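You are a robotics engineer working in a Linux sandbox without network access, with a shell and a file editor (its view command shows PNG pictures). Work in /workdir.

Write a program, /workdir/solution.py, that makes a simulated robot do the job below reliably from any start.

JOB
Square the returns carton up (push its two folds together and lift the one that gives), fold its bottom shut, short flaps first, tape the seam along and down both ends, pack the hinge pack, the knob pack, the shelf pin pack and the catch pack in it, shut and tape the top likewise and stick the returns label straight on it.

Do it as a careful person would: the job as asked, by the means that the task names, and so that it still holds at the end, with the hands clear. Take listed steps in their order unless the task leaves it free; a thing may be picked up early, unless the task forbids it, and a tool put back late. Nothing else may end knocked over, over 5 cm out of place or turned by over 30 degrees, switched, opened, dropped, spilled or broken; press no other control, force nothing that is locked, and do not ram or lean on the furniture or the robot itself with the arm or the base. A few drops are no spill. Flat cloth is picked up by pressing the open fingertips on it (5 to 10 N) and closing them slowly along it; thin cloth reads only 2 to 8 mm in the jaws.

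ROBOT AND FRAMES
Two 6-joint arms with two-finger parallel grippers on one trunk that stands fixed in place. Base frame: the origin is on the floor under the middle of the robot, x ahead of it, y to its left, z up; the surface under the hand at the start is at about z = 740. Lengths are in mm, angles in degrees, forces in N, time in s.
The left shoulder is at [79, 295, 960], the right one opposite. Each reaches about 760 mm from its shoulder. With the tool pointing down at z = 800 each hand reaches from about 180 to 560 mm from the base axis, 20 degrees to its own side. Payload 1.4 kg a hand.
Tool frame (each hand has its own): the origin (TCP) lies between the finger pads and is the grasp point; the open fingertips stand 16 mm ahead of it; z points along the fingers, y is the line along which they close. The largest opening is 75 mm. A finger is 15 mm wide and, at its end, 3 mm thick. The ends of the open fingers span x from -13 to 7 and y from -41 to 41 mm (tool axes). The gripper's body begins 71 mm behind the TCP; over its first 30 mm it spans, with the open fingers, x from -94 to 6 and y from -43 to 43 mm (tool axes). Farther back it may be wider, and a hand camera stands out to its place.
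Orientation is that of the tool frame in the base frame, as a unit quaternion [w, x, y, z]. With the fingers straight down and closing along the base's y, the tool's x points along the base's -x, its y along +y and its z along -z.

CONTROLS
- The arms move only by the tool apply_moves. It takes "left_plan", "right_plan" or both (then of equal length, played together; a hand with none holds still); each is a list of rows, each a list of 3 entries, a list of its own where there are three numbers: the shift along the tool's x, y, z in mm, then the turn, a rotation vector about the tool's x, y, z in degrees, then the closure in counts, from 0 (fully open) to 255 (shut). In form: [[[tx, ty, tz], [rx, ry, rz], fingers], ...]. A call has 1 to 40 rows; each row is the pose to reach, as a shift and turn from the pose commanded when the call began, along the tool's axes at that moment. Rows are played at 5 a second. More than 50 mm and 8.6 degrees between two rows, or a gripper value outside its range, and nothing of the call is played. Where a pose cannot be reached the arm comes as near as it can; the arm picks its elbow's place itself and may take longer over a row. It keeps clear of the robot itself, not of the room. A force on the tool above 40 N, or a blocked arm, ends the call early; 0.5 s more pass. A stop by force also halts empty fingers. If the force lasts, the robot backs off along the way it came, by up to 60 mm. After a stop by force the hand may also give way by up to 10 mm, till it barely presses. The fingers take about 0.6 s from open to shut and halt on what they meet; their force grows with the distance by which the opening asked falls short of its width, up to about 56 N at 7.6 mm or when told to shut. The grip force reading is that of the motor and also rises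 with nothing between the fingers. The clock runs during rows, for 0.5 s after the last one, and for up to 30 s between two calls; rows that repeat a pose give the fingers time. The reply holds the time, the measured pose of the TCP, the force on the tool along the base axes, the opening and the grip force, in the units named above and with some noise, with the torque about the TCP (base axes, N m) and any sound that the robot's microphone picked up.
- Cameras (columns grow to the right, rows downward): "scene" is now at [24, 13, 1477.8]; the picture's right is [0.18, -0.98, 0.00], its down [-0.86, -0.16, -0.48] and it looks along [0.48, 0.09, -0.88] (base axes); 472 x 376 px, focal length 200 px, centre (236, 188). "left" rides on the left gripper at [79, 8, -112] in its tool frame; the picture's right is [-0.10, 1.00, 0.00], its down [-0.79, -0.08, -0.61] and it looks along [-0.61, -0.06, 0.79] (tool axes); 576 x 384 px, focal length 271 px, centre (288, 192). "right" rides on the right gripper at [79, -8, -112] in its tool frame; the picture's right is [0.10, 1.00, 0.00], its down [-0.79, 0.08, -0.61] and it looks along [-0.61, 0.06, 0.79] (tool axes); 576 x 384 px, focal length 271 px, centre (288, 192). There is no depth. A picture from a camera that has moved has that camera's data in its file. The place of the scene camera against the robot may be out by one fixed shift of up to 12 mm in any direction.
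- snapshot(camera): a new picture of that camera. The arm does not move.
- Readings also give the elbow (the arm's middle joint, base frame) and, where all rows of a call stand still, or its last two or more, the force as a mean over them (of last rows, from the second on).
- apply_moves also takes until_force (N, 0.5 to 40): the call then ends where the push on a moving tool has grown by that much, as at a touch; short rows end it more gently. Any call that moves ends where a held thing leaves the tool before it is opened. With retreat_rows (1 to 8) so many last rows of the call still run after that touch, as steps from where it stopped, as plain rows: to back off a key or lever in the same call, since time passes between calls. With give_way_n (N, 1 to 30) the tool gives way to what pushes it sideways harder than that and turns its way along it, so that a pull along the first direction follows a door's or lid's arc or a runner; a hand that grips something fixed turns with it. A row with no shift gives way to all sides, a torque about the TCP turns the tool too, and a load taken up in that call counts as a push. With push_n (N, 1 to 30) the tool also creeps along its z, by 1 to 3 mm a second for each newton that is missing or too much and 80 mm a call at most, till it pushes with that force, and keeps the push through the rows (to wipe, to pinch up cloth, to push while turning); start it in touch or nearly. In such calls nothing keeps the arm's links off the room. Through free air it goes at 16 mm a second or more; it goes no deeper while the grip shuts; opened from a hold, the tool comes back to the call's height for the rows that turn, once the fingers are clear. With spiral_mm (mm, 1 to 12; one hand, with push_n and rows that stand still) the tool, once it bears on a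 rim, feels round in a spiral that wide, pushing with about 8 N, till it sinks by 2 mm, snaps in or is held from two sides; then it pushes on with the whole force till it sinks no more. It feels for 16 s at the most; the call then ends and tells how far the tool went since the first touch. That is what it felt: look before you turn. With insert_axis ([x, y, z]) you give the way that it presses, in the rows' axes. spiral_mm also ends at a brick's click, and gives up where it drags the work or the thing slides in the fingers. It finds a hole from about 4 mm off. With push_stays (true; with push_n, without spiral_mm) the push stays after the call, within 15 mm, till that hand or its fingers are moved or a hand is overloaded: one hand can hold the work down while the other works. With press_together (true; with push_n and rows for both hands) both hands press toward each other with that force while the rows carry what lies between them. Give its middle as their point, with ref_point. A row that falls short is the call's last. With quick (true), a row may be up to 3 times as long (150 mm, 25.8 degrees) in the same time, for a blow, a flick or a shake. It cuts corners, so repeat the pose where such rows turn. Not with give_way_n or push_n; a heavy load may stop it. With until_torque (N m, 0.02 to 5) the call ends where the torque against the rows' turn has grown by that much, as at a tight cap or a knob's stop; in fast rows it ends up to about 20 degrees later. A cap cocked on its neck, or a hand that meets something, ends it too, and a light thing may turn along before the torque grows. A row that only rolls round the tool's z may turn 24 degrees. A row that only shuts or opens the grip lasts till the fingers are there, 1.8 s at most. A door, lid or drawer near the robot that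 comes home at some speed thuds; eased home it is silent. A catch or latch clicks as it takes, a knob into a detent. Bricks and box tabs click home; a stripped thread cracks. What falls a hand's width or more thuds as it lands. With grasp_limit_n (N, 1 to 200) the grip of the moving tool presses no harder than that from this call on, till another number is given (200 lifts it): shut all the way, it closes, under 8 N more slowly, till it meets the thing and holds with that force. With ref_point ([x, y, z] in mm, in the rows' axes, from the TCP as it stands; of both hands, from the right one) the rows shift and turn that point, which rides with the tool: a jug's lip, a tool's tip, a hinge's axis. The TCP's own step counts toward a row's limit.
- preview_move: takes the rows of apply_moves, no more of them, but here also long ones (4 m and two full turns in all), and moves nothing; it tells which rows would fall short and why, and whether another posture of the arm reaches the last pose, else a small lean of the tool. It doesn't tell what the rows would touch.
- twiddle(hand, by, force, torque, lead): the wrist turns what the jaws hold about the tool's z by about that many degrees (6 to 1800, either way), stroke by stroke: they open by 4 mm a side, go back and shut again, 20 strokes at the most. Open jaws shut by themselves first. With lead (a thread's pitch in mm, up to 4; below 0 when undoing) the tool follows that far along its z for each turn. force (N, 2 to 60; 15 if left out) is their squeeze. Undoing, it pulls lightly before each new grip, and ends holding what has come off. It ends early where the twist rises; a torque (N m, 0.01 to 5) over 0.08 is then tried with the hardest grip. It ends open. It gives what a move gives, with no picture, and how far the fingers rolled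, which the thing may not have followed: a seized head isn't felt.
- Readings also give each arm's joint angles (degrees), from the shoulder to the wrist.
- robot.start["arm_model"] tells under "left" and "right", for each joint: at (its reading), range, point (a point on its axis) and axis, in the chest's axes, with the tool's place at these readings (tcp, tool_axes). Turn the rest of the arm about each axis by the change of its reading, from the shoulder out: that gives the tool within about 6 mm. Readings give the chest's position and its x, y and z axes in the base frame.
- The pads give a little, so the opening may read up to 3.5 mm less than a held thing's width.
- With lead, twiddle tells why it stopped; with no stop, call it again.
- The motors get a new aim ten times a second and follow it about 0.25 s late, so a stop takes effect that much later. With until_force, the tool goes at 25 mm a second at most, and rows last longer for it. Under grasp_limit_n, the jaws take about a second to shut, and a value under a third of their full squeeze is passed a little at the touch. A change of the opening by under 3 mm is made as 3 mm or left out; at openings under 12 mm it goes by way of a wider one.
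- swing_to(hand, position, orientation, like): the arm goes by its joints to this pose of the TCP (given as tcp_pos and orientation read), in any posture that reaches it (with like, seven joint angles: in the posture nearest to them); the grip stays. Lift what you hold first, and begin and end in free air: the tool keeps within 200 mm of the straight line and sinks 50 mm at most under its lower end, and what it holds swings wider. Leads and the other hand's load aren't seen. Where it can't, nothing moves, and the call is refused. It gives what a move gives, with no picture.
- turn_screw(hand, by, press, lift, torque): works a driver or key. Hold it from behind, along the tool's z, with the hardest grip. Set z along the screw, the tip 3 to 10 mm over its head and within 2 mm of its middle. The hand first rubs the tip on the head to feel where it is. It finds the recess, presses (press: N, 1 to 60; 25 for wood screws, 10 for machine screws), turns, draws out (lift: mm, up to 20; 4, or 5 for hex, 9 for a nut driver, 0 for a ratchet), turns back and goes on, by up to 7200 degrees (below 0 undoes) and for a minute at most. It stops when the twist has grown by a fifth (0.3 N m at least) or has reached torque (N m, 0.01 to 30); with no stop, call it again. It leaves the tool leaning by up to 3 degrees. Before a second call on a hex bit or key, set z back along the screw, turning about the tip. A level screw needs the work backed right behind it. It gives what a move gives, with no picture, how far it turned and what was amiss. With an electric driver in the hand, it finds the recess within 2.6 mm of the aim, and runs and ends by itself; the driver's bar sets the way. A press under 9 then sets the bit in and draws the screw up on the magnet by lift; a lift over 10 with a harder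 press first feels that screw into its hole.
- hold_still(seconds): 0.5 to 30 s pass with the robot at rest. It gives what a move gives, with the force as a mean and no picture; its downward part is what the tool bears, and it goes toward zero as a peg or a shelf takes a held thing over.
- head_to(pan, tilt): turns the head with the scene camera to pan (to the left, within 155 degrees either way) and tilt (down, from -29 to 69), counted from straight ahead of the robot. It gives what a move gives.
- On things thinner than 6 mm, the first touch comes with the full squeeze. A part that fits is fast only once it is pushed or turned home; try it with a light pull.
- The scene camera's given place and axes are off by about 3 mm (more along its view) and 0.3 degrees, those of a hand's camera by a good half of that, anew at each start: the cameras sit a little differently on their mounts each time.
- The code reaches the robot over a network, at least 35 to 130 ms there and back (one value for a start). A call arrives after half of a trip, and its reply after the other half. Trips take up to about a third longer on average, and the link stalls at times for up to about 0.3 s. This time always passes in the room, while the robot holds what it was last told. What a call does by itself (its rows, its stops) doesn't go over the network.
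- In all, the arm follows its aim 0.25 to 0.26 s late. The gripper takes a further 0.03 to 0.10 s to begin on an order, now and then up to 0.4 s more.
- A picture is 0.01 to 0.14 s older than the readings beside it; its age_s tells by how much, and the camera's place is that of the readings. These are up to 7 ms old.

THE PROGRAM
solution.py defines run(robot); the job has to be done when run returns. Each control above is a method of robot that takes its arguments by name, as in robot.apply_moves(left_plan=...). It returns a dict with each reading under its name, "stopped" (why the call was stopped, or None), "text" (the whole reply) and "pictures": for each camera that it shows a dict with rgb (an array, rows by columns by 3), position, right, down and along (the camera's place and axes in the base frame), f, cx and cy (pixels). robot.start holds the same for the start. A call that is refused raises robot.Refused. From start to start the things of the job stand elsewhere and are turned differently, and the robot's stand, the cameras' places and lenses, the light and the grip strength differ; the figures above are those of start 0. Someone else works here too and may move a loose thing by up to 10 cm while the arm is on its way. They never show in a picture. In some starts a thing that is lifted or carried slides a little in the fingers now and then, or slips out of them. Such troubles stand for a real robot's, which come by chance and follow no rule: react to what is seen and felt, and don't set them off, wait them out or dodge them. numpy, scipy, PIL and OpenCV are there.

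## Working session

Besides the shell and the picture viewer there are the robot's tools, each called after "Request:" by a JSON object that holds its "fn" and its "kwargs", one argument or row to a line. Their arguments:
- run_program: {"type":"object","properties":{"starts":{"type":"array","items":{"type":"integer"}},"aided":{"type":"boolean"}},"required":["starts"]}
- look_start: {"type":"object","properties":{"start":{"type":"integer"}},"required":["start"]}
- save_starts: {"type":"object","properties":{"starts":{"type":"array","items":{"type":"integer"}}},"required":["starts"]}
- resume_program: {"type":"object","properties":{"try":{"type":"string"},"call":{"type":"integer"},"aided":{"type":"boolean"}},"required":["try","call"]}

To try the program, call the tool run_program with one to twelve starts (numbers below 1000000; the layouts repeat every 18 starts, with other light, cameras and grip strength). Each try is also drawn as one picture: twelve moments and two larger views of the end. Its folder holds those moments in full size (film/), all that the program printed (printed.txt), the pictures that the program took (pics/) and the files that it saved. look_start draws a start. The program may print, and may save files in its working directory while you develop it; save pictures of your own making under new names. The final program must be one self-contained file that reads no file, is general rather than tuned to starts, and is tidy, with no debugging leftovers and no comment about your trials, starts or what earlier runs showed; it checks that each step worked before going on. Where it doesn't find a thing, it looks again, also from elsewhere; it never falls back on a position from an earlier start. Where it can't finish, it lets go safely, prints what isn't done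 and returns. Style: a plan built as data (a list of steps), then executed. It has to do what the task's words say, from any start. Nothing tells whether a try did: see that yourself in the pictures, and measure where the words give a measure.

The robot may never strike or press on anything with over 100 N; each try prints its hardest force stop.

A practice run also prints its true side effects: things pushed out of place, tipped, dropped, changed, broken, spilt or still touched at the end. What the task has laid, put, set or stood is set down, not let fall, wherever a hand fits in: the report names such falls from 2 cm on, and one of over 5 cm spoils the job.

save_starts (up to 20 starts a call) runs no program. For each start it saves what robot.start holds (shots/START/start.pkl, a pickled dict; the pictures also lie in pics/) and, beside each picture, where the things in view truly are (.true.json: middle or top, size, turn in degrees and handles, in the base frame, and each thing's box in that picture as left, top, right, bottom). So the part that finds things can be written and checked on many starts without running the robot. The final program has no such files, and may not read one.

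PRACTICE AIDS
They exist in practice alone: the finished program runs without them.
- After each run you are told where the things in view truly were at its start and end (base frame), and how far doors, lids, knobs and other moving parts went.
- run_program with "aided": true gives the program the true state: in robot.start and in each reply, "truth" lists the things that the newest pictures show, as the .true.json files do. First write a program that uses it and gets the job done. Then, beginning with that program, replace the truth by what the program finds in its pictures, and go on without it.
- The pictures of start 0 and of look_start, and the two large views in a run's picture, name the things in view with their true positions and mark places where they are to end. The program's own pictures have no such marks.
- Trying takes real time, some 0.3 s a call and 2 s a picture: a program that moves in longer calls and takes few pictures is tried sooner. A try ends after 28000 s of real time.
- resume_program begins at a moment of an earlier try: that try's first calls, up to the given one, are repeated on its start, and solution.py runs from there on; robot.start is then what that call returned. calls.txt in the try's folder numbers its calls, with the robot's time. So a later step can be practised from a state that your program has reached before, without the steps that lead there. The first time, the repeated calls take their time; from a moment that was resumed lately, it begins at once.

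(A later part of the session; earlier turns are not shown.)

Request:
{"fn": "run_program", "kwargs": {
  "starts": [82,72,63,68,70,75,61,71],
  "aided": true
}}

```text
start 82: the program ran to its end; ended at 682 s after 610 calls; force stops 0; side effects: none; picture: runs/125_start82/film.png
truly, at the start (base frame, mm): returns carton middle [330.0, -20.0, 742.0], turned -90.0 degrees; hinge pack middle [223.0, 143.0, 760.0], turned -3.0 degrees; returns carton inside top [283.0, -20.0, 823.0], turned -90.0 degrees; knob pack middle [196.0, 262.0, 759.0], turned 83.0 degrees; shelf pin pack middle [373.0, 201.0, 755.0], turned -99.0 degrees; catch pack middle [342.0, 317.0, 757.0], turned 166.0 degrees; returns label middle [460.0, 220.0, 815.0], turned -90.0 degrees; returns carton left bottom flap middle [240.0, 10.0, 748.0], turned to 0.0 degrees (shut 90.0, open 0.0); returns carton front bottom flap middle [236.0, -20.0, 742.0], turned to 0.0 degrees (shut 90.0, open 0.0); returns carton left wall middle [330.0, 10.0, 748.0], turned to 2.0 degrees (shut 90.0, open 0.0); label feeder middle [486.0, 220.0, 777.0], turned -90.0 degrees; returns carton back bottom flap middle [236.0, -180.0, 751.0], turned to 0.0 degrees (shut 90.0, open 0.0); returns carton back wall middle [330.0, -180.0, 751.0], turned to 178.0 degrees (shut 90.0, open 0.0); returns carton left top flap middle [420.0, 10.0, 748.0], turned to 0.0 degrees (shut 90.0, open 0.0); returns carton front top flap middle [424.0, -20.0, 742.0], turned to 0.0 degrees (shut 90.0, open 0.0); returns carton back top flap middle [424.0, -180.0, 751.0], turned to 0.0 degrees (shut 90.0, open 0.0)
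truly, at the end (base frame, mm): returns carton middle [355.0, -143.0, 874.0], turned -63.0 degrees; hinge pack middle [223.0, 143.0, 760.0], turned -3.0 degrees; knob pack middle [196.0, 262.0, 759.0], turned 83.0 degrees; shelf pin pack middle [373.0, 201.0, 755.0], turned -99.0 degrees; catch pack middle [342.0, 317.0, 757.0], turned 166.0 degrees; returns label middle [460.0, 220.0, 815.0], turned -90.0 degrees; returns carton front bottom flap middle [356.0, -143.0, 968.0], turned to 1.3 degrees (shut 90.0, open 0.0); returns carton front top flap middle [356.0, -143.0, 780.0], turned to 1.2 degrees (shut 90.0, open 0.0); returns carton right top flap middle [485.0, -224.0, 784.0], turned to 0.0 degrees (shut 90.0, open 0.0); returns carton left top flap middle [385.0, -24.0, 784.0], turned to 0.0 degrees (shut 90.0, open 0.0); returns carton back top flap middle [515.0, -106.0, 780.0], turned to 0.1 degrees (shut 90.0, open 0.0); red tape gun middle [340.0, -664.0, 769.0], turned 20.0 degrees
truly, parts that move: returns carton left bottom flap turns from 90 (shut) to 0 (open) degrees: 0 at the start, 0 to 0 on the way, 0 at the end; returns carton front bottom flap turns from 90 (shut) to 0 (open) degrees: 0 at the start, 0 to 1.3 on the way, 1.3 at the end; returns carton left wall turns from 90 (shut) to 0 (open) degrees: 2 at the start, 2 to 135 on the way, 75.9 at the end; returns carton back bottom flap turns from 90 (shut) to 0 (open) degrees: 0 at the start, -2 to 1.1 on the way, -0.6 at the end; returns carton back wall turns from 90 (shut) to 0 (open) degrees: 178 at the start, 45 to 178 on the way, 104.1 at the end; returns carton left top flap turns from 90 (shut) to 0 (open) degrees: 0 at the start, 0 to 0 on the way, 0 at the end; returns carton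 front top flap turns from 90 (shut) to 0 (open) degrees: 0 at the start, 0 to 1.2 on the way, 1.2 at the end; returns carton back top flap turns from 90 (shut) to 0 (open) degrees: 0 at the start, 0 to 0.1 on the way, 0.1 at the end

start 72: the program ran to its end; ended at 669 s after 610 calls; force stops 0; side effects: none; picture: runs/125_start72/film.png
truly, at the start (base frame, mm): returns carton middle [394.0, -97.0, 742.0], turned -74.0 degrees; hinge pack middle [396.0, 376.0, 760.0], turned -41.0 degrees; returns carton inside top [349.0, -110.0, 823.0], turned -74.0 degrees; knob pack middle [369.0, 116.0, 759.0], turned -6.0 degrees; shelf pin pack middle [284.0, 226.0, 755.0], turned -34.0 degrees; catch pack middle [513.0, 266.0, 757.0], turned 178.0 degrees; returns label middle [460.0, 149.0, 815.0], turned -90.0 degrees; returns carton left bottom flap middle [300.0, -93.0, 748.0], turned to 0.0 degrees (shut 90.0, open 0.0); returns carton front bottom flap middle [304.0, -123.0, 742.0], turned to 0.0 degrees (shut 90.0, open 0.0); returns carton left wall middle [386.0, -69.0, 748.0], turned to 2.0 degrees (shut 90.0, open 0.0); label feeder middle [486.0, 149.0, 777.0], turned -90.0 degrees; returns carton left top flap middle [472.0, -44.0, 748.0], turned to 0.0 degrees (shut 90.0, open 0.0); returns carton front top flap middle [485.0, -72.0, 742.0], turned to 0.0 degrees (shut 90.0, open 0.0); returns carton back bottom flap middle [348.0, -277.0, 751.0], turned to 0.0 degrees (shut 90.0, open 0.0); returns carton back wall middle [438.0, -251.0, 751.0], turned to 178.0 degrees (shut 90.0, open 0.0); returns carton back top flap middle [529.0, -225.0, 751.0], turned to 0.0 degrees (shut 90.0, open 0.0)
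truly, at the end (base frame, mm): returns carton middle [360.0, -127.0, 874.0], turned -64.0 degrees; hinge pack middle [396.0, 376.0, 760.0], turned -41.0 degrees; knob pack middle [369.0, 116.0, 759.0], turned -6.0 degrees; shelf pin pack middle [284.0, 226.0, 755.0], turned -34.0 degrees; catch pack middle [513.0, 266.0, 757.0], turned 178.0 degrees; returns label middle [460.0, 149.0, 815.0], turned -90.0 degrees; returns carton front bottom flap middle [361.0, -127.0, 968.0], turned to 1.4 degrees (shut 90.0, open 0.0); returns carton front top flap middle [361.0, -127.0, 780.0], turned to 1.2 degrees (shut 90.0, open 0.0); returns carton left wall middle [392.0, -13.0, 874.0], turned to 72.9 degrees (shut 90.0, open 0.0); returns carton left top flap middle [392.0, -13.0, 784.0], turned to 0.0 degrees (shut 90.0, open 0.0); returns carton back top flap middle [521.0, -100.0, 780.0], turned to 0.2 degrees (shut 90.0, open 0.0); red tape gun middle [345.0, -663.0, 769.0], turned 20.0 degrees
truly, parts that move: returns carton left bottom flap turns from 90 (shut) to 0 (open) degrees: 0 at the start, 0 to 1.2 on the way, 1.2 at the end; returns carton front bottom flap turns from 90 (shut) to 0 (open) degrees: 0 at the start, 0 to 1.4 on the way, 1.4 at the end; returns carton left wall turns from 90 (shut) to 0 (open) degrees: 2 at the start, 2 to 135 on the way, 72.9 at the end; returns carton left top flap turns from 90 (shut) to 0 (open) degrees: 0 at the start, 0 to 0 on the way, 0 at the end; returns carton front top flap turns from 90 (shut) to 0 (open) degrees: 0 at the start, 0 to 1.4 on the way, 1.2 at the end; returns carton back bottom flap turns from 90 (shut) to 0 (open) degrees: 0 at the start, -2.5 to 1.8 on the way, 1.4 at the end; returns carton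 back wall turns from 90 (shut) to 0 (open) degrees: 178 at the start, 45 to 178 on the way, 107.1 at the end; returns carton back top flap turns from 90 (shut) to 0 (open) degrees: 0 at the start, 0 to 0.2 on the way, 0.2 at the end

start 63: the program ran to its end; ended at 1020 s after 807 calls; force stops 0; side effects: none; picture: runs/125_start63/film.png
truly, at the start (base frame, mm): returns carton middle [368.0, -105.0, 742.0], turned -84.0 degrees; hinge pack middle [299.0, 176.0, 760.0], turned 33.0 degrees; returns carton inside top [321.0, -110.0, 823.0], turned -84.0 degrees; knob pack middle [405.0, 278.0, 759.0], turned -152.0 degrees; shelf pin pack middle [564.0, -10.0, 755.0], turned -14.0 degrees; catch pack middle [417.0, 178.0, 757.0], turned 150.0 degrees; returns label middle [510.0, 120.0, 815.0], turned -90.0 degrees; returns carton left bottom flap middle [275.0, -85.0, 748.0], turned to 0.0 degrees (shut 90.0, open 0.0); returns carton front bottom flap middle [275.0, -115.0, 742.0], turned to 0.0 degrees (shut 90.0, open 0.0); returns carton left wall middle [365.0, -76.0, 748.0], turned to 2.0 degrees (shut 90.0, open 0.0); returns carton back bottom flap middle [291.0, -274.0, 751.0], turned to 0.0 degrees (shut 90.0, open 0.0); returns carton back wall middle [385.0, -264.0, 751.0], turned to 178.0 degrees (shut 90.0, open 0.0); returns carton left top flap middle [454.0, -66.0, 748.0], turned to 0.0 degrees (shut 90.0, open 0.0); returns carton front top flap middle [461.0, -96.0, 742.0], turned to 0.0 degrees (shut 90.0, open 0.0); returns carton back top flap middle [478.0, -255.0, 751.0], turned to 0.0 degrees (shut 90.0, open 0.0); label feeder middle [536.0, 120.0, 777.0], turned -90.0 degrees
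truly, at the end (base frame, mm): returns carton middle [348.0, -180.0, 874.0], turned -73.0 degrees; returns carton inside top [426.0, -156.0, 921.0], turned -73.0 degrees; shelf pin pack middle [564.0, -10.0, 755.0], turned -14.0 degrees; returns carton front top flap middle [348.0, -180.0, 780.0], turned to 0.1 degrees (shut 90.0, open 0.0); returns carton front bottom flap middle [379.0, -170.0, 952.0], turned to 52.8 degrees (shut 90.0, open 0.0); returns carton right wall middle [460.0, -266.0, 874.0], turned to 87.6 degrees (shut 90.0, open 0.0); returns carton right bottom flap middle [449.0, -226.0, 924.0], turned to 88.8 degrees (shut 90.0, open 0.0); returns carton right top flap middle [460.0, -266.0, 784.0], turned to 0.0 degrees (shut 90.0, open 0.0); returns carton left bottom flap middle [404.0, -91.0, 924.0], turned to 88.8 degrees (shut 90.0, open 0.0); returns carton back bottom flap middle [475.0, -147.0, 952.0], turned to 52.8 degrees (shut 90.0, open 0.0); returns carton left wall middle [394.0, -52.0, 874.0], turned to 87.6 degrees (shut 90.0, open 0.0); returns carton left top flap middle [394.0, -53.0, 784.0], turned to 1.3 degrees (shut 90.0, open 0.0); returns carton back wall middle [506.0, -138.0, 874.0], turned to 92.4 degrees (shut 90.0, open 0.0); returns carton back top flap middle [506.0, -138.0, 780.0], turned to 0.5 degrees (shut 90.0, open 0.0); red tape gun middle [564.0, -520.0, 789.0], turned 122.0 degrees
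truly, parts that move: returns carton left bottom flap turns from 90 (shut) to 0 (open) degrees: 0 at the start, -1.9 to 149.3 on the way, 88.8 at the end; returns carton front bottom flap turns from 90 (shut) to 0 (open) degrees: 0 at the start, -7.7 to 90.3 on the way, 52.8 at the end; returns carton left wall turns from 90 (shut) to 0 (open) degrees: 2 at the start, 2 to 135 on the way, 87.6 at the end; returns carton back bottom flap turns from 90 (shut) to 0 (open) degrees: 0 at the start, -21 to 90.3 on the way, 52.8 at the end; returns carton back wall turns from 90 (shut) to 0 (open) degrees: 178 at the start, 45 to 178 on the way, 92.4 at the end; returns carton left top flap turns from 90 (shut) to 0 (open) degrees: 0 at the start, 0 to 1.4 on the way, 1.3 at the end; returns carton front top flap turns from 90 (shut) to 0 (open) degrees: 0 at the start, -2.1 to 1.4 on the way, 0.1 at the end; returns carton back top flap turns from 90 (shut) to 0 (open) degrees: 0 at the start, -0.3 to 3.6 on the way, 0.5 at the end

start 68: the program ran to its end; ended at 499 s after 291 calls; force stops 0; side effects: none; picture: runs/125_start68/film.png
truly, at the start (base frame, mm): returns carton middle [373.0, -15.0, 742.0], turned -86.0 degrees; hinge pack middle [339.0, 206.0, 760.0], turned -103.0 degrees; returns carton inside top [326.0, -18.0, 823.0], turned -86.0 degrees; knob pack middle [315.0, 393.0, 759.0], turned 15.0 degrees; shelf pin pack middle [447.0, 179.0, 755.0], turned -89.0 degrees; catch pack middle [496.0, 285.0, 757.0], turned -33.0 degrees; returns label middle [565.0, 155.0, 815.0], turned -82.0 degrees; returns carton front bottom flap middle [279.0, -21.0, 742.0], turned to 0.0 degrees (shut 90.0, open 0.0); returns carton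 left bottom flap middle [281.0, 9.0, 748.0], turned to 0.0 degrees (shut 90.0, open 0.0); returns carton left wall middle [371.0, 15.0, 748.0], turned to 2.0 degrees (shut 90.0, open 0.0); returns carton back bottom flap middle [290.0, -181.0, 751.0], turned to 0.0 degrees (shut 90.0, open 0.0); returns carton back wall middle [384.0, -175.0, 751.0], turned to 178.0 degrees (shut 90.0, open 0.0); returns carton left top flap middle [461.0, 21.0, 748.0], turned to 0.0 degrees (shut 90.0, open 0.0); returns carton front top flap middle [467.0, -9.0, 742.0], turned to 0.0 degrees (shut 90.0, open 0.0); returns carton back top flap middle [477.0, -168.0, 751.0], turned to 0.0 degrees (shut 90.0, open 0.0); label feeder middle [591.0, 159.0, 777.0], turned -82.0 degrees
truly, at the end (base frame, mm): returns carton middle [362.0, -139.0, 874.0], turned -86.0 degrees; returns carton inside top [444.0, -133.0, 921.0], turned -86.0 degrees; returns carton front bottom flap middle [394.0, -137.0, 952.0], turned to 52.2 degrees (shut 90.0, open 0.0); returns carton right bottom flap middle [451.0, -208.0, 924.0], turned to 88.8 degrees (shut 90.0, open 0.0); returns carton back bottom flap middle [494.0, -136.0, 952.0], turned to 52.1 degrees (shut 90.0, open 0.0)
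truly, parts that move: returns carton front bottom flap turns from 90 (shut) to 0 (open) degrees: 0 at the start, -15 to 90.3 on the way, 52.2 at the end; returns carton left bottom flap turns from 90 (shut) to 0 (open) degrees: 0 at the start, -0.3 to 151.8 on the way, 88.8 at the end; returns carton left wall turns from 90 (shut) to 0 (open) degrees: 2 at the start, 2 to 135 on the way, 87.6 at the end; returns carton back bottom flap turns from 90 (shut) to 0 (open) degrees: 0 at the start, -15.9 to 90.3 on the way, 52.1 at the end; returns carton back wall turns from 90 (shut) to 0 (open) degrees: 178 at the start, 45 to 178 on the way, 92.4 at the end; returns carton left top flap turns from 90 (shut) to 0 (open) degrees: 0 at the start, 0 to 0 on the way, -0 at the end; returns carton front top flap turns from 90 (shut) to 0 (open) degrees: 0 at the start, -2.1 to 3.2 on the way, 0.1 at the end; returns carton back top flap turns from 90 (shut) to 0 (open) degrees: 0 at the start, -0.7 to 3.6 on the way, 1.3 at the end

start 70: the program ran to its end; ended at 1248 s after 733 calls; force stops 0; side effects: none; picture: runs/125_start70/film.png
truly, at the start (base frame, mm): returns carton middle [315.0, -151.0, 742.0], turned -85.0 degrees; hinge pack middle [273.0, 34.0, 760.0], turned -104.0 degrees; returns carton inside top [268.0, -155.0, 823.0], turned -85.0 degrees; knob pack middle [232.0, 146.0, 759.0], turned 123.0 degrees; shelf pin pack middle [317.0, 260.0, 755.0], turned 162.0 degrees; catch pack middle [385.0, 91.0, 757.0], turned -91.0 degrees; returns label middle [479.0, 83.0, 815.0], turned -97.0 degrees; returns carton left wall middle [313.0, -121.0, 748.0], turned to 2.0 degrees (shut 90.0, open 0.0); returns carton left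 bottom flap middle [223.0, -128.0, 748.0], turned to 0.0 degrees (shut 90.0, open 0.0); returns carton front bottom flap middle [222.0, -159.0, 742.0], turned to 0.0 degrees (shut 90.0, open 0.0); returns carton left top flap middle [403.0, -113.0, 748.0], turned to 0.0 degrees (shut 90.0, open 0.0); returns carton front top flap middle [409.0, -143.0, 742.0], turned to 0.0 degrees (shut 90.0, open 0.0); label feeder middle [505.0, 79.0, 777.0], turned -97.0 degrees; returns carton back wall middle [329.0, -310.0, 751.0], turned to 178.0 degrees (shut 90.0, open 0.0); returns carton back bottom flap middle [235.0, -318.0, 751.0], turned to 0.0 degrees (shut 90.0, open 0.0); returns carton back top flap middle [422.0, -302.0, 751.0], turned to 0.0 degrees (shut 90.0, open 0.0)
truly, at the end (base frame, mm): returns carton middle [518.0, -162.0, 795.0], turned -83.0 degrees; returns label middle [398.0, -179.0, 850.0], turned -171.0 degrees
truly, parts that move: returns carton left wall turns from 90 (shut) to 0 (open) degrees: 2 at the start, 2 to 135 on the way, 89.9 at the end; returns carton left bottom flap turns from 90 (shut) to 0 (open) degrees: 0 at the start, -0.3 to 151.8 on the way, 89.7 at the end; returns carton front bottom flap turns from 90 (shut) to 0 (open) degrees: 0 at the start, -12.1 to 90.3 on the way, 90 at the end; returns carton left top flap turns from 90 (shut) to 0 (open) degrees: 0 at the start, -0.1 to 135.6 on the way, 90 at the end; returns carton front top flap turns from 90 (shut) to 0 (open) degrees: 0 at the start, -17.5 to 90.3 on the way, 90.2 at the end; returns carton back wall turns from 90 (shut) to 0 (open) degrees: 178 at the start, 45 to 178 on the way, 90.1 at the end; returns carton back bottom flap turns from 90 (shut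) to 0 (open) degrees: 0 at the start, -20.9 to 90.3 on the way, 90 at the end; returns carton back top flap turns from 90 (shut) to 0 (open) degrees: 0 at the start, -1.3 to 90.3 on the way, 90.2 at the end

start 75: the program ran to its end; ended at 1173 s after 705 calls; force stops 0; side effects: none; picture: runs/125_start75/film.png
truly, at the start (base frame, mm): returns carton middle [341.0, -226.0, 742.0], turned -96.0 degrees; hinge pack middle [286.0, -1.0, 760.0], turned -114.0 degrees; returns carton inside top [294.0, -221.0, 823.0], turned -96.0 degrees; knob pack middle [285.0, 108.0, 759.0], turned -19.0 degrees; shelf pin pack middle [421.0, -38.0, 755.0], turned 47.0 degrees; catch pack middle [370.0, 232.0, 757.0], turned 30.0 degrees; returns label middle [526.0, 141.0, 815.0], turned -126.0 degrees; returns carton left wall middle [344.0, -196.0, 748.0], turned to 2.0 degrees (shut 90.0, open 0.0); returns carton left bottom flap middle [255.0, -187.0, 748.0], turned to 0.0 degrees (shut 90.0, open 0.0); returns carton front bottom flap middle [248.0, -217.0, 742.0], turned to 0.0 degrees (shut 90.0, open 0.0); returns carton left top flap middle [434.0, -205.0, 748.0], turned to 0.0 degrees (shut 90.0, open 0.0); returns carton front top flap middle [434.0, -236.0, 742.0], turned to 0.0 degrees (shut 90.0, open 0.0); returns carton back wall middle [325.0, -385.0, 751.0], turned to 178.0 degrees (shut 90.0, open 0.0); returns carton back bottom flap middle [232.0, -376.0, 751.0], turned to 0.0 degrees (shut 90.0, open 0.0); returns carton back top flap middle [418.0, -395.0, 751.0], turned to 0.0 degrees (shut 90.0, open 0.0); carton leaflet middle [633.0, -207.0, 873.0], turned -91.0 degrees
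truly, at the end (base frame, mm): hinge pack middle [437.0, -214.0, 767.0], turned -92.0 degrees; shelf pin pack middle [369.0, -211.0, 762.0], turned -94.0 degrees
truly, parts that move: returns carton left wall turns from 90 (shut) to 0 (open) degrees: 2 at the start, 2 to 135 on the way, 89.9 at the end; returns carton left bottom flap turns from 90 (shut) to 0 (open) degrees: 0 at the start, -1 to 141.8 on the way, 89.8 at the end; returns carton front bottom flap turns from 90 (shut) to 0 (open) degrees: 0 at the start, -11.1 to 90.3 on the way, 90.1 at the end; returns carton left top flap turns from 90 (shut) to 0 (open) degrees: 0 at the start, -11.1 to 135.6 on the way, 87.2 at the end; returns carton front top flap turns from 90 (shut) to 0 (open) degrees: 0 at the start, -12 to 90.1 on the way, 51.1 at the end; returns carton back wall turns from 90 (shut) to 0 (open) degrees: 178 at the start, 45 to 178 on the way, 90.1 at the end; returns carton back bottom flap turns from 90 (shut) to 0 (open) degrees: 0 at the start, -19.5 to 90.3 on the way, 90.1 at the end; returns carton back top flap turns from 90 (shut) to 0 (open) degrees: 0 at the start, -0.8 to 90.3 on the way, 51.5 at the end

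start 61: the program ran to its end; ended at 1313 s after 750 calls; force stops 0; side effects: none; picture: runs/125_start61/film.png
truly, at the start (base frame, mm): returns carton middle [357.0, -193.0, 742.0], turned -95.0 degrees; hinge pack middle [256.0, 36.0, 760.0], turned 85.0 degrees; returns carton inside top [310.0, -189.0, 823.0], turned -95.0 degrees; knob pack middle [262.0, 186.0, 759.0], turned -84.0 degrees; shelf pin pack middle [434.0, 249.0, 755.0], turned 84.0 degrees; catch pack middle [383.0, 123.0, 757.0], turned -157.0 degrees; returns label middle [527.0, 82.0, 815.0], turned -116.0 degrees; returns carton left bottom flap middle [269.0, -155.0, 748.0], turned to 0.0 degrees (shut 90.0, open 0.0); returns carton front bottom flap middle [263.0, -185.0, 742.0], turned to 0.0 degrees (shut 90.0, open 0.0); returns carton left wall middle [359.0, -163.0, 748.0], turned to 2.0 degrees (shut 90.0, open 0.0); label feeder middle [551.0, 70.0, 777.0], turned -116.0 degrees; returns carton back bottom flap middle [250.0, -344.0, 751.0], turned to 0.0 degrees (shut 90.0, open 0.0); returns carton left top flap middle [449.0, -170.0, 748.0], turned to 0.0 degrees (shut 90.0, open 0.0); returns carton back wall middle [344.0, -352.0, 751.0], turned to 178.0 degrees (shut 90.0, open 0.0); returns carton front top flap middle [450.0, -200.0, 742.0], turned to 0.0 degrees (shut 90.0, open 0.0); returns carton back top flap middle [437.0, -360.0, 751.0], turned to 0.0 degrees (shut 90.0, open 0.0)
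truly, at the end (base frame, mm): returns carton middle [524.0, -162.0, 795.0], turned -91.0 degrees; returns label middle [398.0, -159.0, 850.0], turned 176.0 degrees
truly, parts that move: returns carton left bottom flap turns from 90 (shut) to 0 (open) degrees: 0 at the start, -1.3 to 151.7 on the way, 89.8 at the end; returns carton front bottom flap turns from 90 (shut) to 0 (open) degrees: 0 at the start, -10.4 to 90.3 on the way, 90.1 at the end; returns carton left wall turns from 90 (shut) to 0 (open) degrees: 2 at the start, 2 to 135 on the way, 89.8 at the end; returns carton back bottom flap turns from 90 (shut) to 0 (open) degrees: 0 at the start, -20.1 to 90.3 on the way, 90 at the end; returns carton left top flap turns from 90 (shut) to 0 (open) degrees: 0 at the start, -11 to 133.8 on the way, 90 at the end; returns carton back wall turns from 90 (shut) to 0 (open) degrees: 178 at the start, 45 to 178 on the way, 90.2 at the end; returns carton front top flap turns from 90 (shut) to 0 (open) degrees: 0 at the start, -12.5 to 90.3 on the way, 90.2 at the end; returns carton back top flap turns from 90 (shut) to 0 (open) degrees: 0 at the start, -2.4 to 90.3 on the way, 90.3 at the end

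start 71: the program ran to its end; ended at 1267 s after 721 calls; force stops 0; side effects: none; picture: runs/125_start71/film.png
truly, at the start (base frame, mm): returns carton middle [382.0, -141.0, 742.0], turned -71.0 degrees; hinge pack middle [343.0, 158.0, 760.0], turned -8.0 degrees; returns carton inside top [338.0, -157.0, 823.0], turned -71.0 degrees; knob pack middle [276.0, 292.0, 759.0], turned 48.0 degrees; shelf pin pack middle [328.0, 34.0, 755.0], turned -152.0 degrees; catch pack middle [548.0, 212.0, 757.0], turned -28.0 degrees; returns label middle [488.0, 95.0, 815.0], turned -88.0 degrees; returns carton left wall middle [372.0, -113.0, 748.0], turned to 2.0 degrees (shut 90.0, open 0.0); returns carton left bottom flap middle [287.0, -142.0, 748.0], turned to 0.0 degrees (shut 90.0, open 0.0); returns carton front bottom flap middle [293.0, -172.0, 742.0], turned to 0.0 degrees (shut 90.0, open 0.0); returns carton back wall middle [434.0, -292.0, 751.0], turned to 178.0 degrees (shut 90.0, open 0.0); returns carton back bottom flap middle [346.0, -323.0, 751.0], turned to 0.0 degrees (shut 90.0, open 0.0); returns carton left top flap middle [457.0, -83.0, 748.0], turned to 0.0 degrees (shut 90.0, open 0.0); returns carton front top flap middle [471.0, -110.0, 742.0], turned to 0.0 degrees (shut 90.0, open 0.0); returns carton back top flap middle [523.0, -261.0, 751.0], turned to 0.0 degrees (shut 90.0, open 0.0); label feeder middle [514.0, 96.0, 777.0], turned -88.0 degrees
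truly, at the end (base frame, mm): returns carton middle [511.0, -149.0, 795.0], turned -85.0 degrees; returns label middle [387.0, -160.0, 850.0], turned -175.0 degrees
truly, parts that move: returns carton left wall turns from 90 (shut) to 0 (open) degrees: 2 at the start, 2 to 135 on the way, 89.6 at the end; returns carton left bottom flap turns from 90 (shut) to 0 (open) degrees: 0 at the start, -10.4 to 141.9 on the way, 89.8 at the end; returns carton front bottom flap turns from 90 (shut) to 0 (open) degrees: 0 at the start, -6.5 to 90.3 on the way, 90 at the end; returns carton back wall turns from 90 (shut) to 0 (open) degrees: 178 at the start, 45 to 178 on the way, 90.4 at the end; returns carton back bottom flap turns from 90 (shut) to 0 (open) degrees: 0 at the start, -7.4 to 90.3 on the way, 90 at the end; returns carton left top flap turns from 90 (shut) to 0 (open) degrees: 0 at the start, -11.1 to 134.1 on the way, 90 at the end; returns carton front top flap turns from 90 (shut) to 0 (open) degrees: 0 at the start, -16.5 to 90.3 on the way, 90.2 at the end; returns carton back top flap turns from 90 (shut) to 0 (open) degrees: 0 at the start, 0 to 90.3 on the way, 90.3 at the end
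```

```bash
cd /workdir; ./sm 8 220
```

```text
## 125_start61
  (crease_long@ 206) look 226 slr 0.78 tape g 448 -366 1027 y-119 ERR 1 -2 -3|52 -76 -49 tilt89 moved 6 1
  (turn_over@ 337) pack the hinge pack: a move was cut short: stopped in row 5 (right hand): the held thing left the tool; the commanded pose is now the measured one
  look 355 s 0.76 hinge  255 41 760 y84 ERR 0 -1 0|0 0 0 moved 44 0
  (stow knob pack@ 429) slip 9 1 gap 43.8/19
  (crease_long@ 604) look 624 slr 0.77 tape g 441 -366 948 y-101 ERR 1 -1 -3|54 -77 -56 tilt89 moved 6 1
  (aside@ 748) END 748 1309 done
## 125_start63
  (shift 134@ 249) tape the bottom: a move was cut short: stopped in row 7 (right hand): the held thing left the tool; the commanded pose is now the measured one
  look 275 s 0.43 tape g 605 -552 769 y-45 moved 368 135
  look 277 rs 0.42 tape g 602 -551 769 y-45 ERR 41 -34 -20|-0 -0 -167 tilt90 moved 367 134
  look 279 rrs 0.42 tape g 602 -551 769 y-45 moved 367 134
  look 281 rrrs 0.42 tape g 602 -551 769 y-45 moved 367 134
  tape the bottom: a move was cut short: left hand out of reach, approached as far as the arm can: row 2 (row 2: the arm can't take that pose from this posture; short by 15.0 mm and 2.0 degrees)
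  look 300 s 0.52 carton 425 -155 871 y-72 [-1 88 88 83 60] moved 2 0
  look 301 s 0.54 carton 426 -155 871 y-72 [-0 88 88 85 57] moved 3 0
  ^^^^^^^^
  yield from _iterencode_dict(o, _current_indent_level)
  yield from chunks
  yield from chunks
  yield from chunks
  chunks = _iterencode_list(value, _current_indent_level)
  RecursionError: maximum recursion depth exceeded
  END 805 1016 NOT DONE crash
## 125_start68
  (shift 134@ 222) tape the bottom: a move was cut short: stopped in row 15 (right hand): the held thing left the tool; the commanded pose is now the measured one
  look 247 s 0.78 tape g 565 -464 769 y119 moved 217 59
  (recovered@ 247) CLOSER 2 move the tape gun
  tape the bottom: no hand has room to move the tape gun
  (recovered@ 256) CLOSER 2 move the tape gun
  tape the bottom: no hand has room to move the tape gun
  (recovered@ 265) CLOSER 2 move the tape gun
  tape the bottom: no hand has room to move the tape gun
  (free_hands@ 289) END 289 496 NOT DONE tape the bottom
## 125_start70
  (park_gun@ 51) look 57 slr 0.61 carton 326 -232 746 y-85 [88 0 0 0 0] ERR 1 -1 0|-1 -0 0 [0 0 0 0 0] moved 4 0
  look 65 slr 0.62 carton 408 -248 746 y-90 [88 0 0 0 0] ERR 1 -0 1|-1 -0 -0 [0 0 0 0 -0] moved 8 0
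  (crease_long@ 191) look 211 slr 0.77 tape g 456 -355 1025 y-119 ERR -0 -1 -2|47 -78 -42 tilt88 moved 3 1
  (stow shelf pin pack@ 437) DRAG catch pack 387 88 758 -> 353 71 758
  (crease_long@ 582) look 602 slr 0.77 tape g 457 -375 946 y-113 ERR 0 -1 -2|50 -77 -45 tilt89 moved 4 1
  (take_label@ 686) look 690 slr 0.60 carton 438 -175 795 y-83 [1 90 90 90 90] ERR -1 -1 0|0 0 -0 [1 0 0 -0 -0] moved 1 0
  (aside@ 731) END 731 1244 done
## 125_start71
  (square@ 91) look 106 sl 0.73 carton 452 -146 871 y-64 [13 1 -1 -0 2] ERR 2 -2 -3|0 0 1 [-1 1 -1 -0 1] moved 23 18
  (crease_long@ 204) look 224 slr 0.79 tape g 453 -350 1026 y-115 ERR -0 -1 -2|49 -77 -45 tilt88 moved 5 1
  232 roll true 111 -1 74 t-0 | fk 115 1 71 t1 | aim 128 2 72 F -0 0 -6 c -4 1 0
  (crease_long@ 573) look 593 slr 0.77 tape g 448 -361 946 y-118 ERR -0 1 -2|47 -78 -43 tilt88 moved 5 1
  (take_label@ 673) look 677 slr 0.62 carton 432 -157 794 y-86 [-0 90 90 90 90] ERR -1 -2 -1|0 0 -2 [0 0 0 -0 -0] moved 2 1
  (aside@ 719) END 719 1264 done
## 125_start72
  (square@ 91) look 96 sl 0.80 carton 429 -152 823 y-93 [-1 0 0 0 0] ERR 3 -10 -0|-1 0 0 [-5 0 0 0 -1] moved 9 1
  look 106 sl 0.51 carton 426 -123 871 y-74 [4 5 2 -3 7] ERR -16 -9 -3|0 0 -10 [-13 5 1 -5 6] moved 6 8
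  look 108 s 0.36 carton 787 30 875 y-90 [-9 8 4 -8 1] moved 387 8
  iterencode_dict(o, _current_indent_level)
  yield from chunks
  yield from chunks
  yield from chunks
  yield buf + _floatstr(value)
  ~~~~~~~~~^^^^^^^
  RecursionError: maximum recursion depth exceeded
  END 608 666 NOT DONE crash
## 125_start75
  (survey@ 34) lay the tape gun ready: a move was cut short: stopped in row 6 (right hand): the held thing left the tool; the commanded pose is now the measured one
  look 52 s 0.76 tape g 362 -704 769 y-13 moved 80 33
  (shift 134@ 284) look 304 slr 0.77 tape g 377 -404 1028 y-131 ERR 2 -1 -4|37 -83 -45 tilt88 moved 6 1
  346 roll true -121 -10 42 t81 | fk -119 2 33 t81 | aim -126 2 24 F -10 2 -5 c 9 -3 -3
  348 roll true -121 -11 39 t81 | fk -119 1 28 t81 | aim -126 1 15 F -6 1 -2 c 9 -3 -3
  350 roll true -121 -10 32 t81 | fk -119 0 21 t81 | aim -126 -0 9 F -4 0 -2 c 9 -3 -3
  (stow knob pack@ 460) slip 9 1 gap 44.0/17
  (crease_long@ 634) tape the top: a move was cut short: stopped in row 14 (right hand): the held thing left the tool; the commanded pose is now the measured one
  look 659 s 0.77 tape g 467 -574 769 y108 moved 186 61
  (recovered@ 659) CLOSER 2 move the tape gun
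  tape the top: no hand has room to move the tape gun
  (recovered@ 670) CLOSER 2 move the tape gun
  tape the top: no hand has room to move the tape gun
  (recovered@ 679) CLOSER 2 move the tape gun
  tape the top: no hand has room to move the tape gun
  (free_hands@ 703) END 703 1170 NOT DONE tape the top
## 125_start82
  (square@ 91) look 106 sl 0.49 carton 417 -118 873 y-76 [10 -2 -2 -9 9] ERR -28 4 -1|0 0 -12 [-4 -2 -2 -9 8] moved 13 6
  look 108 s 0.36 carton 662 -32 873 y-79 [6 4 4 3 -10] moved 248 3
  iterencode_dict(o, _current_indent_level)
  yield from chunks
  yield from chunks
  yield from chunks
  yield buf + _floatstr(value)
  ~~~~~~~~~^^^^^^^
  RecursionError: maximum recursion depth exceeded
  END 608 678 NOT DONE crash
```

```bash
cd /workdir; cat lg; cat sm | head -30; grep -n "" runs/125_start82/printed.txt | sed -n 1,60p | cut -c1-260; echo ...; grep -n "File \"/workdir\|File \"<\|solution" runs/125_start82/printed.txt | head -20 | cut -c1-200
```

```text
#!/bin/bash
d=$(ls -d /workdir/runs/* | tail -${1:-1} | head -1); echo $d; cat $d/log.txt | cut -c1-${2:-190}
#!/usr/bin/env python3
# summary of the last n runs' logs: troubles and big errors only
import sys,glob,re
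n=int(sys.argv[1]) if len(sys.argv)>1 else 1
for d in sorted(glob.glob('/workdir/runs/*'))[-n:]:
    print('##',d[14:]); last=''; seen={}
    try: L=open(d+'/log.txt').read().split('\n')
    except Exception as e: print(e); continue
    for l in L:
        s=l.strip()
        if s.startswith('=='): last=s[3:].split(', clock')[0].replace(' at call','@'); continue
        if s.startswith(('STEP','##','[','plan','grip','gauge','!!','STOP')) or not s: continue
        if s.startswith('look'):
            m=re.search(r'ERR ([-\d ]+)\|([-\d ]+)',s); sh=float(s.split()[3]); mv=[float(x) for x in s.split('moved')[1].split()]
            e=max(abs(float(x)) for x in m.group(1).split()) if m else 0; a=abs(float(m.group(2).split()[2])) if m else 0
            if e<7 and a<5 and sh>.62 and mv[0]<20 and mv[1]<15: continue
        m=re.match(r'\d+ (\w+) true (\S+) (\S+) (\S+) .*aim (\S+) (\S+) (\S+)',s)
        if m and max(abs(float(m[k])-float(m[k+3])) for k in(2,3,4))<17: continue
        if s.startswith('anchor') or s.endswith("['heard: snap']"): continue
        if s.startswith('slip'):
            if max(float(x) for x in s.split()[1:3])<8: continue
        if s.startswith(('TEXT','(between')) and not re.search('thud|crack|tear|snap|crush|left the',s): continue
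        key=re.sub(r'[-\d. ]','',s)[:40]; seen[key]=seen.get(key,0)+1
        if seen[key]>3: continue
        print(' ',('('+last+') ' if last else '')+s[:int(sys.argv[2]) if len(sys.argv)>2 else 150]); last=''
...
```

```bash
cd /workdir; cat src/h_look.py src/j_run.py
```

```text
from g_fit import *


# ---------------------------------------------------------------- looking

# Postures from which the hands' cameras see the table in overlapping views, with all joints well apart.
VIEWS = {"left": [(57, 29, 93, 76, 126, 49), (-7, -35, 135, 50, 63, 75), (-7, -32, 146, 46, 55, 90),
                  (38, 39, 102, -21, 42, 96), (40, 49, 55, 70, 40, -2), (50, 46, 63, 70, 110, -85),
                  (52, 7, 135, -21, 99, -103)],
         "right": [(38, 35, 75, 48, 44, 33), (-50, 6, 148, 22, 20, 102), (-84, -2, 137, 21, 45, 107),
                   (15, 27, 97, 77, 137, 39), (78, -35, 145, 74, 150, -40), (42, 15, 116, 23, 75, -105),
                   (-8, 4, 111, 63, 80, -23)]}
CLEARLY = 0.68
CAMERA, SIGHT = vec(79, 0, -113), unit((-0.3, 0, 0.95))

PACKS = {"hinge pack": ((85, 52, 40), (-0.6, -0.41, -0.52)), "knob pack": ((70, 50, 38), (-0.6, -0.55, 0)),
         "shelf pin pack": ((80, 45, 30), (-0.6, 0.6, -0.16)), "catch pack": ((65, 50, 35), (-0.5, 0.39, 0.27))}


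class Unseen(Thing):
    """The space that the hands keep out of while the things on the table are not known."""
    parts = [box((450, 0, 780), (600, 1800, 76)), box((630, -150, 873), (200, 700, 280)),
             box((400, 450, 1100), (1200, 100, 900))]


class Eyes(Bench):
    """Finds the things and keeps track of them."""

    def __init__(self, robot):
        super().__init__(robot)
        self.table, self.leaflet = Table("table", Pose(Z * TABLE)), Leaflet("leaflet", level(0, 0, TABLE + 133, -90))
        self.carton, self.feeder = Carton("carton"), Feeder("label feeder", Pose(Z * (TABLE + 37)))
        self.gun = Gun("tape gun", Pose(Z * (TABLE + 29)))
        self.packs = {name: Pack(name, *looks) for name, looks in PACKS.items()}

    def picture(self, camera, subject=None):
        return Picture(self.robot.snapshot(camera=camera)["pictures"][camera], camera, self, subject)

    def pictures_of(self, thing):
        """New pictures from the scene camera and from each hand's camera that has the thing in view."""
        rays = [hand.pose().inv() @ thing.balls(60)[:, :3] - CAMERA for hand in self.hands]
        return [self.picture("scene")] + [self.picture(hand.name, thing) for hand, ray in zip(self.hands, rays)
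                                          if np.mean((unit(ray) @ SIGHT > 0.8) & (norm(ray) < 520)) > 0.15]

    def screens(self, thing):
        return [block for other in self.things if other not in (thing, self.table) for block in other.looks()]

    def aside(self, *hands):
        """Takes the hands high up, out of the scene camera's view."""
        for hand in hands or self.hands:
            pose = hand.arm.forward(vec(0, -30, 75, 60, 90, 0))
            if max(hand.aim.pose.distance(pose)) > 5:
                self.travel(hand, pose, rest=0)

    def tour(self):
        """Pictures of the whole table from the hands' cameras, and last from the scene camera."""
        pictures, unseen = [], Unseen("unseen", Pose())
        self.things.append(unseen)
        self.aside(self.right)
        for hand in self.hands:
            for view in VIEWS[hand.name]:
                pose = hand.arm.forward(vec(*view))
                if clearance(hand.outline(pose, 75), self.blocks()) > 4:
                    self.travel(hand, pose, None if hand.thing else 75)
                    pictures.append(self.picture(hand.name))
            self.aside(hand)
        self.things.remove(unseen)
        return pictures + [self.picture("scene")]

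    def peek(self, target, toward=-Z, distances=(250, 300, 350), hands=None):
        """A picture of the target from a hand's camera that looks about in the given direction."""
        rays = ATTITUDES @ SIGHT
        off = np.degrees(np.arccos(np.clip(rays @ unit(toward), -1, 1)))
        index, distance = grid(np.flatnonzero(off < 45), distances)
        index = index.astype(int)
        poses = placed(CAMERA, target - rays[index] * distance[:, None], ATTITUDES[index])
        stage = Stage(poses, off[index] ** 2 / 40 + (distance - distances[0]) / 20, self.blocks(), 75, leeway=-15)
        hand, (pose,) = self.plan_grip([stage], "look", hands)
        self.aside(self.other(hand))
        self.travel(hand, pose, None if hand.thing else 75)
        return self.picture(hand.name)

    def spots(self, thing, pictures):
        return spots_of(thing, pictures, self.table.looks()[0], self.screens(thing), 3)

    def find(self, thing, pictures, variants):
        """Searches the whole table for the thing. True if the pictures surely show it."""
        others, options = self.screens(thing), []
        for twin in variants:
            if not thing.colour:
                found, _ = hunt(twin, pictures[-1:], others, (500, -180), 300)
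                options.append(fit(found, best_views(found, pictures, 6), others))
                continue
            for spot in self.spots(twin, pictures):
                options.append(hunt(twin, pictures, others, spot, 20 + 0.6 * norm(twin.parts[0].half)))
                if options[-1][1] > CLEARLY + 0.08:
                    break
        return self.accept(thing, *likeliest(options), pictures)

    def accept(self, thing, found, share, pictures):
        if share > thing.sure:
            vars(thing).update(vars(found))
        return share > thing.sure

    def survey(self):
        self.robot.head_to(pan=-10, tilt=62)
        self.things = []
        pictures = self.tour()
        for camera, tint in self.tints.items():
            seen = [picture.colours(MAP[40:300:6, 120:780:6]) for picture in pictures if picture.camera == camera]
            tint += np.median(np.vstack([colours[shown] for colours, shown in seen]), axis=0)
        self.find(self.carton, pictures[-1:], [self.carton])
        calibrate(self, pictures, self.carton.blocks())
        for thing in (self.table, self.carton, self.leaflet, self.feeder, self.gun, *self.packs.values()):
            if not self.find(thing, pictures, [thing]):
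                self.seek(thing, pictures)
            self.things.append(thing)
        self.carton.turn = 60

    def glance(self, thing):
        """Corrects the thing's pose from new pictures, with the hands where they are. True if it is seen."""
        pictures = self.pictures_of(thing)
        return self.accept(thing, *fit(thing, pictures, self.screens(thing)), pictures)

    def follows(self, thing):
        """Whether the scene camera sees the thing about so, whichever way it is tilted."""
        x, share, _ = refine(lambda x: thing.at(nudged(thing.pose, x)).looks(), (6, 6, 6, 4, 3, 3), [self.picture("scene")],
                             self.screens(self.carton), (8, 5, 3, 1.5))
        self.watch(f"follows {share:.2f} {np.round(x)}")
        return share > 0.5

    def look(self, thing):
        """Finds the thing anew: at its place, near it, and at last from elsewhere. Returns how it has moved."""
        before, pictures, screens = thing.pose, self.pictures_of(thing), self.screens(thing)
        options = [fit(thing, pictures, screens)]
        if options[0][1] < CLEARLY:
            for twin in thing.variants():
                found, share = hunt(twin, pictures, screens, twin.pose @ twin.mark, 125)
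                options.append((found, share - 0.05 * (found.pose.distance(twin.pose)[0] > 30)))
        if not self.accept(thing, *likeliest(options), pictures):
            self.seek(thing)
            raise Moved(f"the {thing.name} had to be looked for")
        return thing.pose @ before.inv()

    def seek(self, thing, pictures=()):
        """Looks for the thing with the hands out of the way, then closely at likely spots, and at last all over."""
        self.aside()
        pictures = [*pictures, self.picture("scene")]
        if self.find(thing, pictures, thing.variants()):
            return
        for spot in self.spots(thing, pictures) if thing.colour and self.leaflet in self.things else ():
            with contextlib.suppress(Failure):
                pictures.insert(0, self.peek(spot))
                if self.find(thing, pictures, thing.variants()):
                    return
        if not self.find(thing, self.tour(), thing.variants()):
            raise Failure(f"the {thing.name} is not to be seen")

    def look_at_flaps(self):
        """Finds the carton and its upper flaps, however far these are from where they should be."""
        carton, angles = self.carton, np.arange(-24, 93, 4)
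        self.look(carton)
        if carton.taped:
            return
        pictures, screens = self.pictures_of(carton), self.screens(carton)
        covered = max(carton.angles[1, Carton.LONG, side] for side in (1, -1)) > 20
        for key in itertools.product([1], (Carton.SHORT, Carton.LONG)[int(covered):], (1, -1)):
            others = carton.blocks(key) + screens
            score = np.array([support(carton.leaf(key, angle), pictures, others) for angle in angles])
            if score.max() > max(0.33, score[np.abs(angles - carton.angles[key]) < 7].max(initial=0) + 0.15):
                carton.angles[key] = float(angles[score.argmax()])

    def look_at_lean(self):
        """Finds how far the lying carton is out of square, which hardly shows from above."""
        carton, pictures = self.carton, []
        for hand in self.hands:
            out = hand.arm.side * carton.pose.R[:, 0]
            with contextlib.suppress(Failure):
                pictures.append(self.peek(carton.pose.p + 110 * out, -out - Z, (300, 350), [hand]))
        self.aside()
        pictures.append(self.picture("scene"))
        options = [fit(carton.sheared(lean, 1), pictures, self.screens(carton)) for lean in (carton.lean, 0, 12, 24, 36, 48, 60)]
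        self.watch("floor leans " + " ".join(f"{t.lean:.0f}:{share:.2f}" for t, share in options))
        self.accept(carton, *max(options, key=lambda option: option[1]), pictures)
        carton.guesses = []

    def sees_inside(self, pack):
        """Whether a look into the open carton shows the pack's colour."""
        x, y = grid(range(-104, 105, 3), range(-76, 77, 3))
        points = self.carton.pose @ np.column_stack([x, y, np.full(len(x), -10)])
        found, _ = likeness(self.peek(points.mean(axis=0), -Z, (300, 330, 360), [self.right]), points, pack.colour)
        return (found > 0.3).sum() > 10

    def lies_outside(self, pack):
        """Whether a search of the table finds the pack, and elsewhere than in the carton."""
        with contextlib.suppress(Failure):
            self.seek(pack)
            return (np.abs(self.carton.pose.inv() @ pack.pose.p)[:2] > (110, 80)).any()
        return False

    def bare_of_tape(self):
        """The parts of the carton's upper seam and end walls on which no tape is seen."""
        carton, across = self.carton, np.outer((-9, -3, 3, 9, -58, -46, 46, 58), Y)

        def covered(picture, stations):
            colours, shown = picture.colours(carton.pose @ (stations[:, None] + across))
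            redder = colours[:, :4, 1].mean(axis=1) - colours[:, 4:, 1].mean(axis=1)
            return (redder > 0.06) & shown.all(axis=1)

        bare = []
        for name, stations, out, hand in (("seam", line((-100, 0, 55), (100, 0, 55), 11), Z, self.left),
                                          ("left end", line((-114, 0, 42), (-114, 0, 22), 3), -X, self.left),
                                          ("right end", line((114, 0, 42), (114, 0, 22), 3), X, self.right)):
            seen = covered(self.picture("scene"), stations) if out is Z else np.zeros(len(stations), bool)
            for steep in (0.8, 0.4):
                if not seen.all():
                    seen |= covered(self.peek(carton.pose @ stations.mean(axis=0), -carton.pose.R @ (out + Z * steep),
                                              (200, 250, 300), [hand]), stations)
            bare += [name] * int((~seen).sum() > 1)
        return bare

    def confirm(self, thing, *poses):
        """The poses, which were planned for the thing, adjusted to where it is now."""
        before, parts = thing.pose, thing.parts
        change = self.look(thing)
        shift, turn = before.distance(thing.pose)
        if shift > 12 or turn > 8 or thing.parts is not parts:
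            raise Moved(f"the {thing.name} has moved")
        return [change @ pose for pose in poses]

    def check_grip(self, hand, least=0):
        """Finds how the held thing sits in the jaws. Returns its slip in mm and degrees, unless that is under least."""
        thing, tool, before = hand.thing, hand.pose(), hand.grip
        pictures, screens = self.pictures_of(thing), self.screens(thing)
        options = []
        for along, out, pitch in [(0, 0, 0), *itertools.product((-12, 0, 12), (0, 12), (-16, 0, 16))]:
            def held(x):
                return thing.at(nudged(tool, x + (along, 0, out, 0, pitch, 0)) @ before.inv())

            x, share, _ = refine(lambda x: held(x).looks(), (8, 3, 8, 2, 8, 3), pictures, screens, (8, 5, 3, 1.5))
            options.append((share, held(x), np.hypot(*held(x).pose.distance(thing.pose))))
            if share > 0.75:
                break
        share, found, slip = max(options, key=lambda option: option[0] - option[2] / 300)
        if slip >= least and self.accept(thing, found, share, pictures):
            hand.hold(thing, thing.pose.inv() @ tool)
        return before.distance(hand.grip)
from i_steps import *


# ---------------------------------------------------------------- the plan and its execution

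# Each step: what it does, and its actions. An action skips what is done already and checks its own result.
PLAN = [
    ("find the things", [("survey",)]),
    ("lay the tape gun ready", [("park_gun",)]),
    ("square the carton up", [("make_room",), ("slide",), ("realign",), ("square",)]),
    ("stand it bottom up", [("realign",), ("square",), ("stand_up",)]),
    ("fold the bottom shut", [("shift", 134), ("tip_short",), ("fold_short", 142),
                              ("fold_long", 1), ("fold_long", -1), ("crease_long",)]),
    ("tape the bottom", [("park_gun",), ("shift", 134), ("tape",)]),
    ("turn the carton over", [("turn_over",)]),
    *[(f"pack the {name}", [("stow", name)]) for name in SLOTS],
    ("fold the top shut", [("shift", 55), ("tip_short",), ("fold_short", 134),
                           ("fold_long", 1), ("fold_long", -1), ("crease_long",)]),
    ("tape the top", [("park_gun",), ("shift", 55), ("tape",)]),
    ("stick the label on", [("take_label",), ("stick_label",), ("inspect_label",)]),
    ("put the tape gun back", [("return_gun",)]),
]
ATTEMPTS = 6


class Worker(Job):
    """Carries out steps, and starts a step afresh when something has gone wrong in it."""

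    def __init__(self, robot):
        super().__init__(robot)
        self.lost = []

    def withdraw(self, hand):
        """Takes the push off, opens empty fingers a little, and backs off the way that has most room."""
        now = hand.pose()
        gap = hand.aim.gap if hand.thing else min(75, hand.gap + 16)
        self.go(hand, Way(now, gap), rest=2)
        ways = unit(np.outer((0, 0.5, 1, 2, 9), Z) - now.R[:, 2])
        blocks, others = self.blocks(*self.lost), self.other(hand).outline()
        stages = [Stage(now + ways * far, np.arange(len(ways)), blocks, gap, others, leeway=15) for far in range(12, 61, 12)]
        cost = sum(rate(hand, [stage]) for stage in stages)
        if hand.arm.inverse(now + ways[cost.argmin()] * 60)[1] > 3:
            self.go(hand, now + ways[cost.argmin()] * 60, step=15, rest=1)

    def free_hands(self):
        """Notes what has been dropped, takes the hands off the work, and sets down what they still hold."""
        for hand in self.hands:
            if not hand.thing:
                hand.let_go()
            elif abs(hand.gap + 2 - hand.thing.width) > 8:
                self.lost.append(hand.thing)
                hand.let_go()
        for action, hand in itertools.product((self.withdraw, self.aside), self.hands):
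            if action == self.withdraw or hand.thing not in self.things:
                with contextlib.suppress(Failure):
                    action(hand)
        for hand in self.hands:
            if hand.thing in self.things:
                self.aside(self.other(hand))
                self.put(hand, hand.thing.rest)
        self.aside()

    def recover(self):
        self.free_hands()
        if self.carton in self.things:
            self.look(self.carton)
            if self.carton.stands:
                self.look_at_flaps()
            elif self.carton.lean < 80 and max(self.carton.angles.values()) < 60:
                self.look_at_lean()
        while self.lost:
            thing = self.lost[-1]
            if isinstance(thing, Pack) and self.carton.stands and norm(thing.pose.p - self.carton.pose.p) < 260:
                if self.sees_inside(thing) or not self.lies_outside(thing):
                    self.things.remove(thing)
            elif thing in self.things:
                self.seek(thing)
            self.lost.pop()

    def act(self, action, *details):
        getattr(self, action)(*details)
        self.carton.guesses = []

    def carry_out(self, words, actions):
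        for self.attempt in range(ATTEMPTS):
            try:
                if self.attempt:
                    self.recover()
                for action in actions:
                    self.act(*action)
                return True
            except (Failure, self.robot.Refused) as trouble:
                print(f"{words}: {trouble}")
        return False

    def work(self, plan):
        """Returns the steps that are not done."""
        left = list(plan)
        while left and self.carry_out(*left[0]):
            left.pop(0)
        self.carry_out("take the hands away", [("free_hands" if left else "aside",)])
        return left


def run(robot):
    left = Worker(robot).work(PLAN)
    print("Not done: " + "; ".join(words for words, _ in left) if left else "The job is done.")
```

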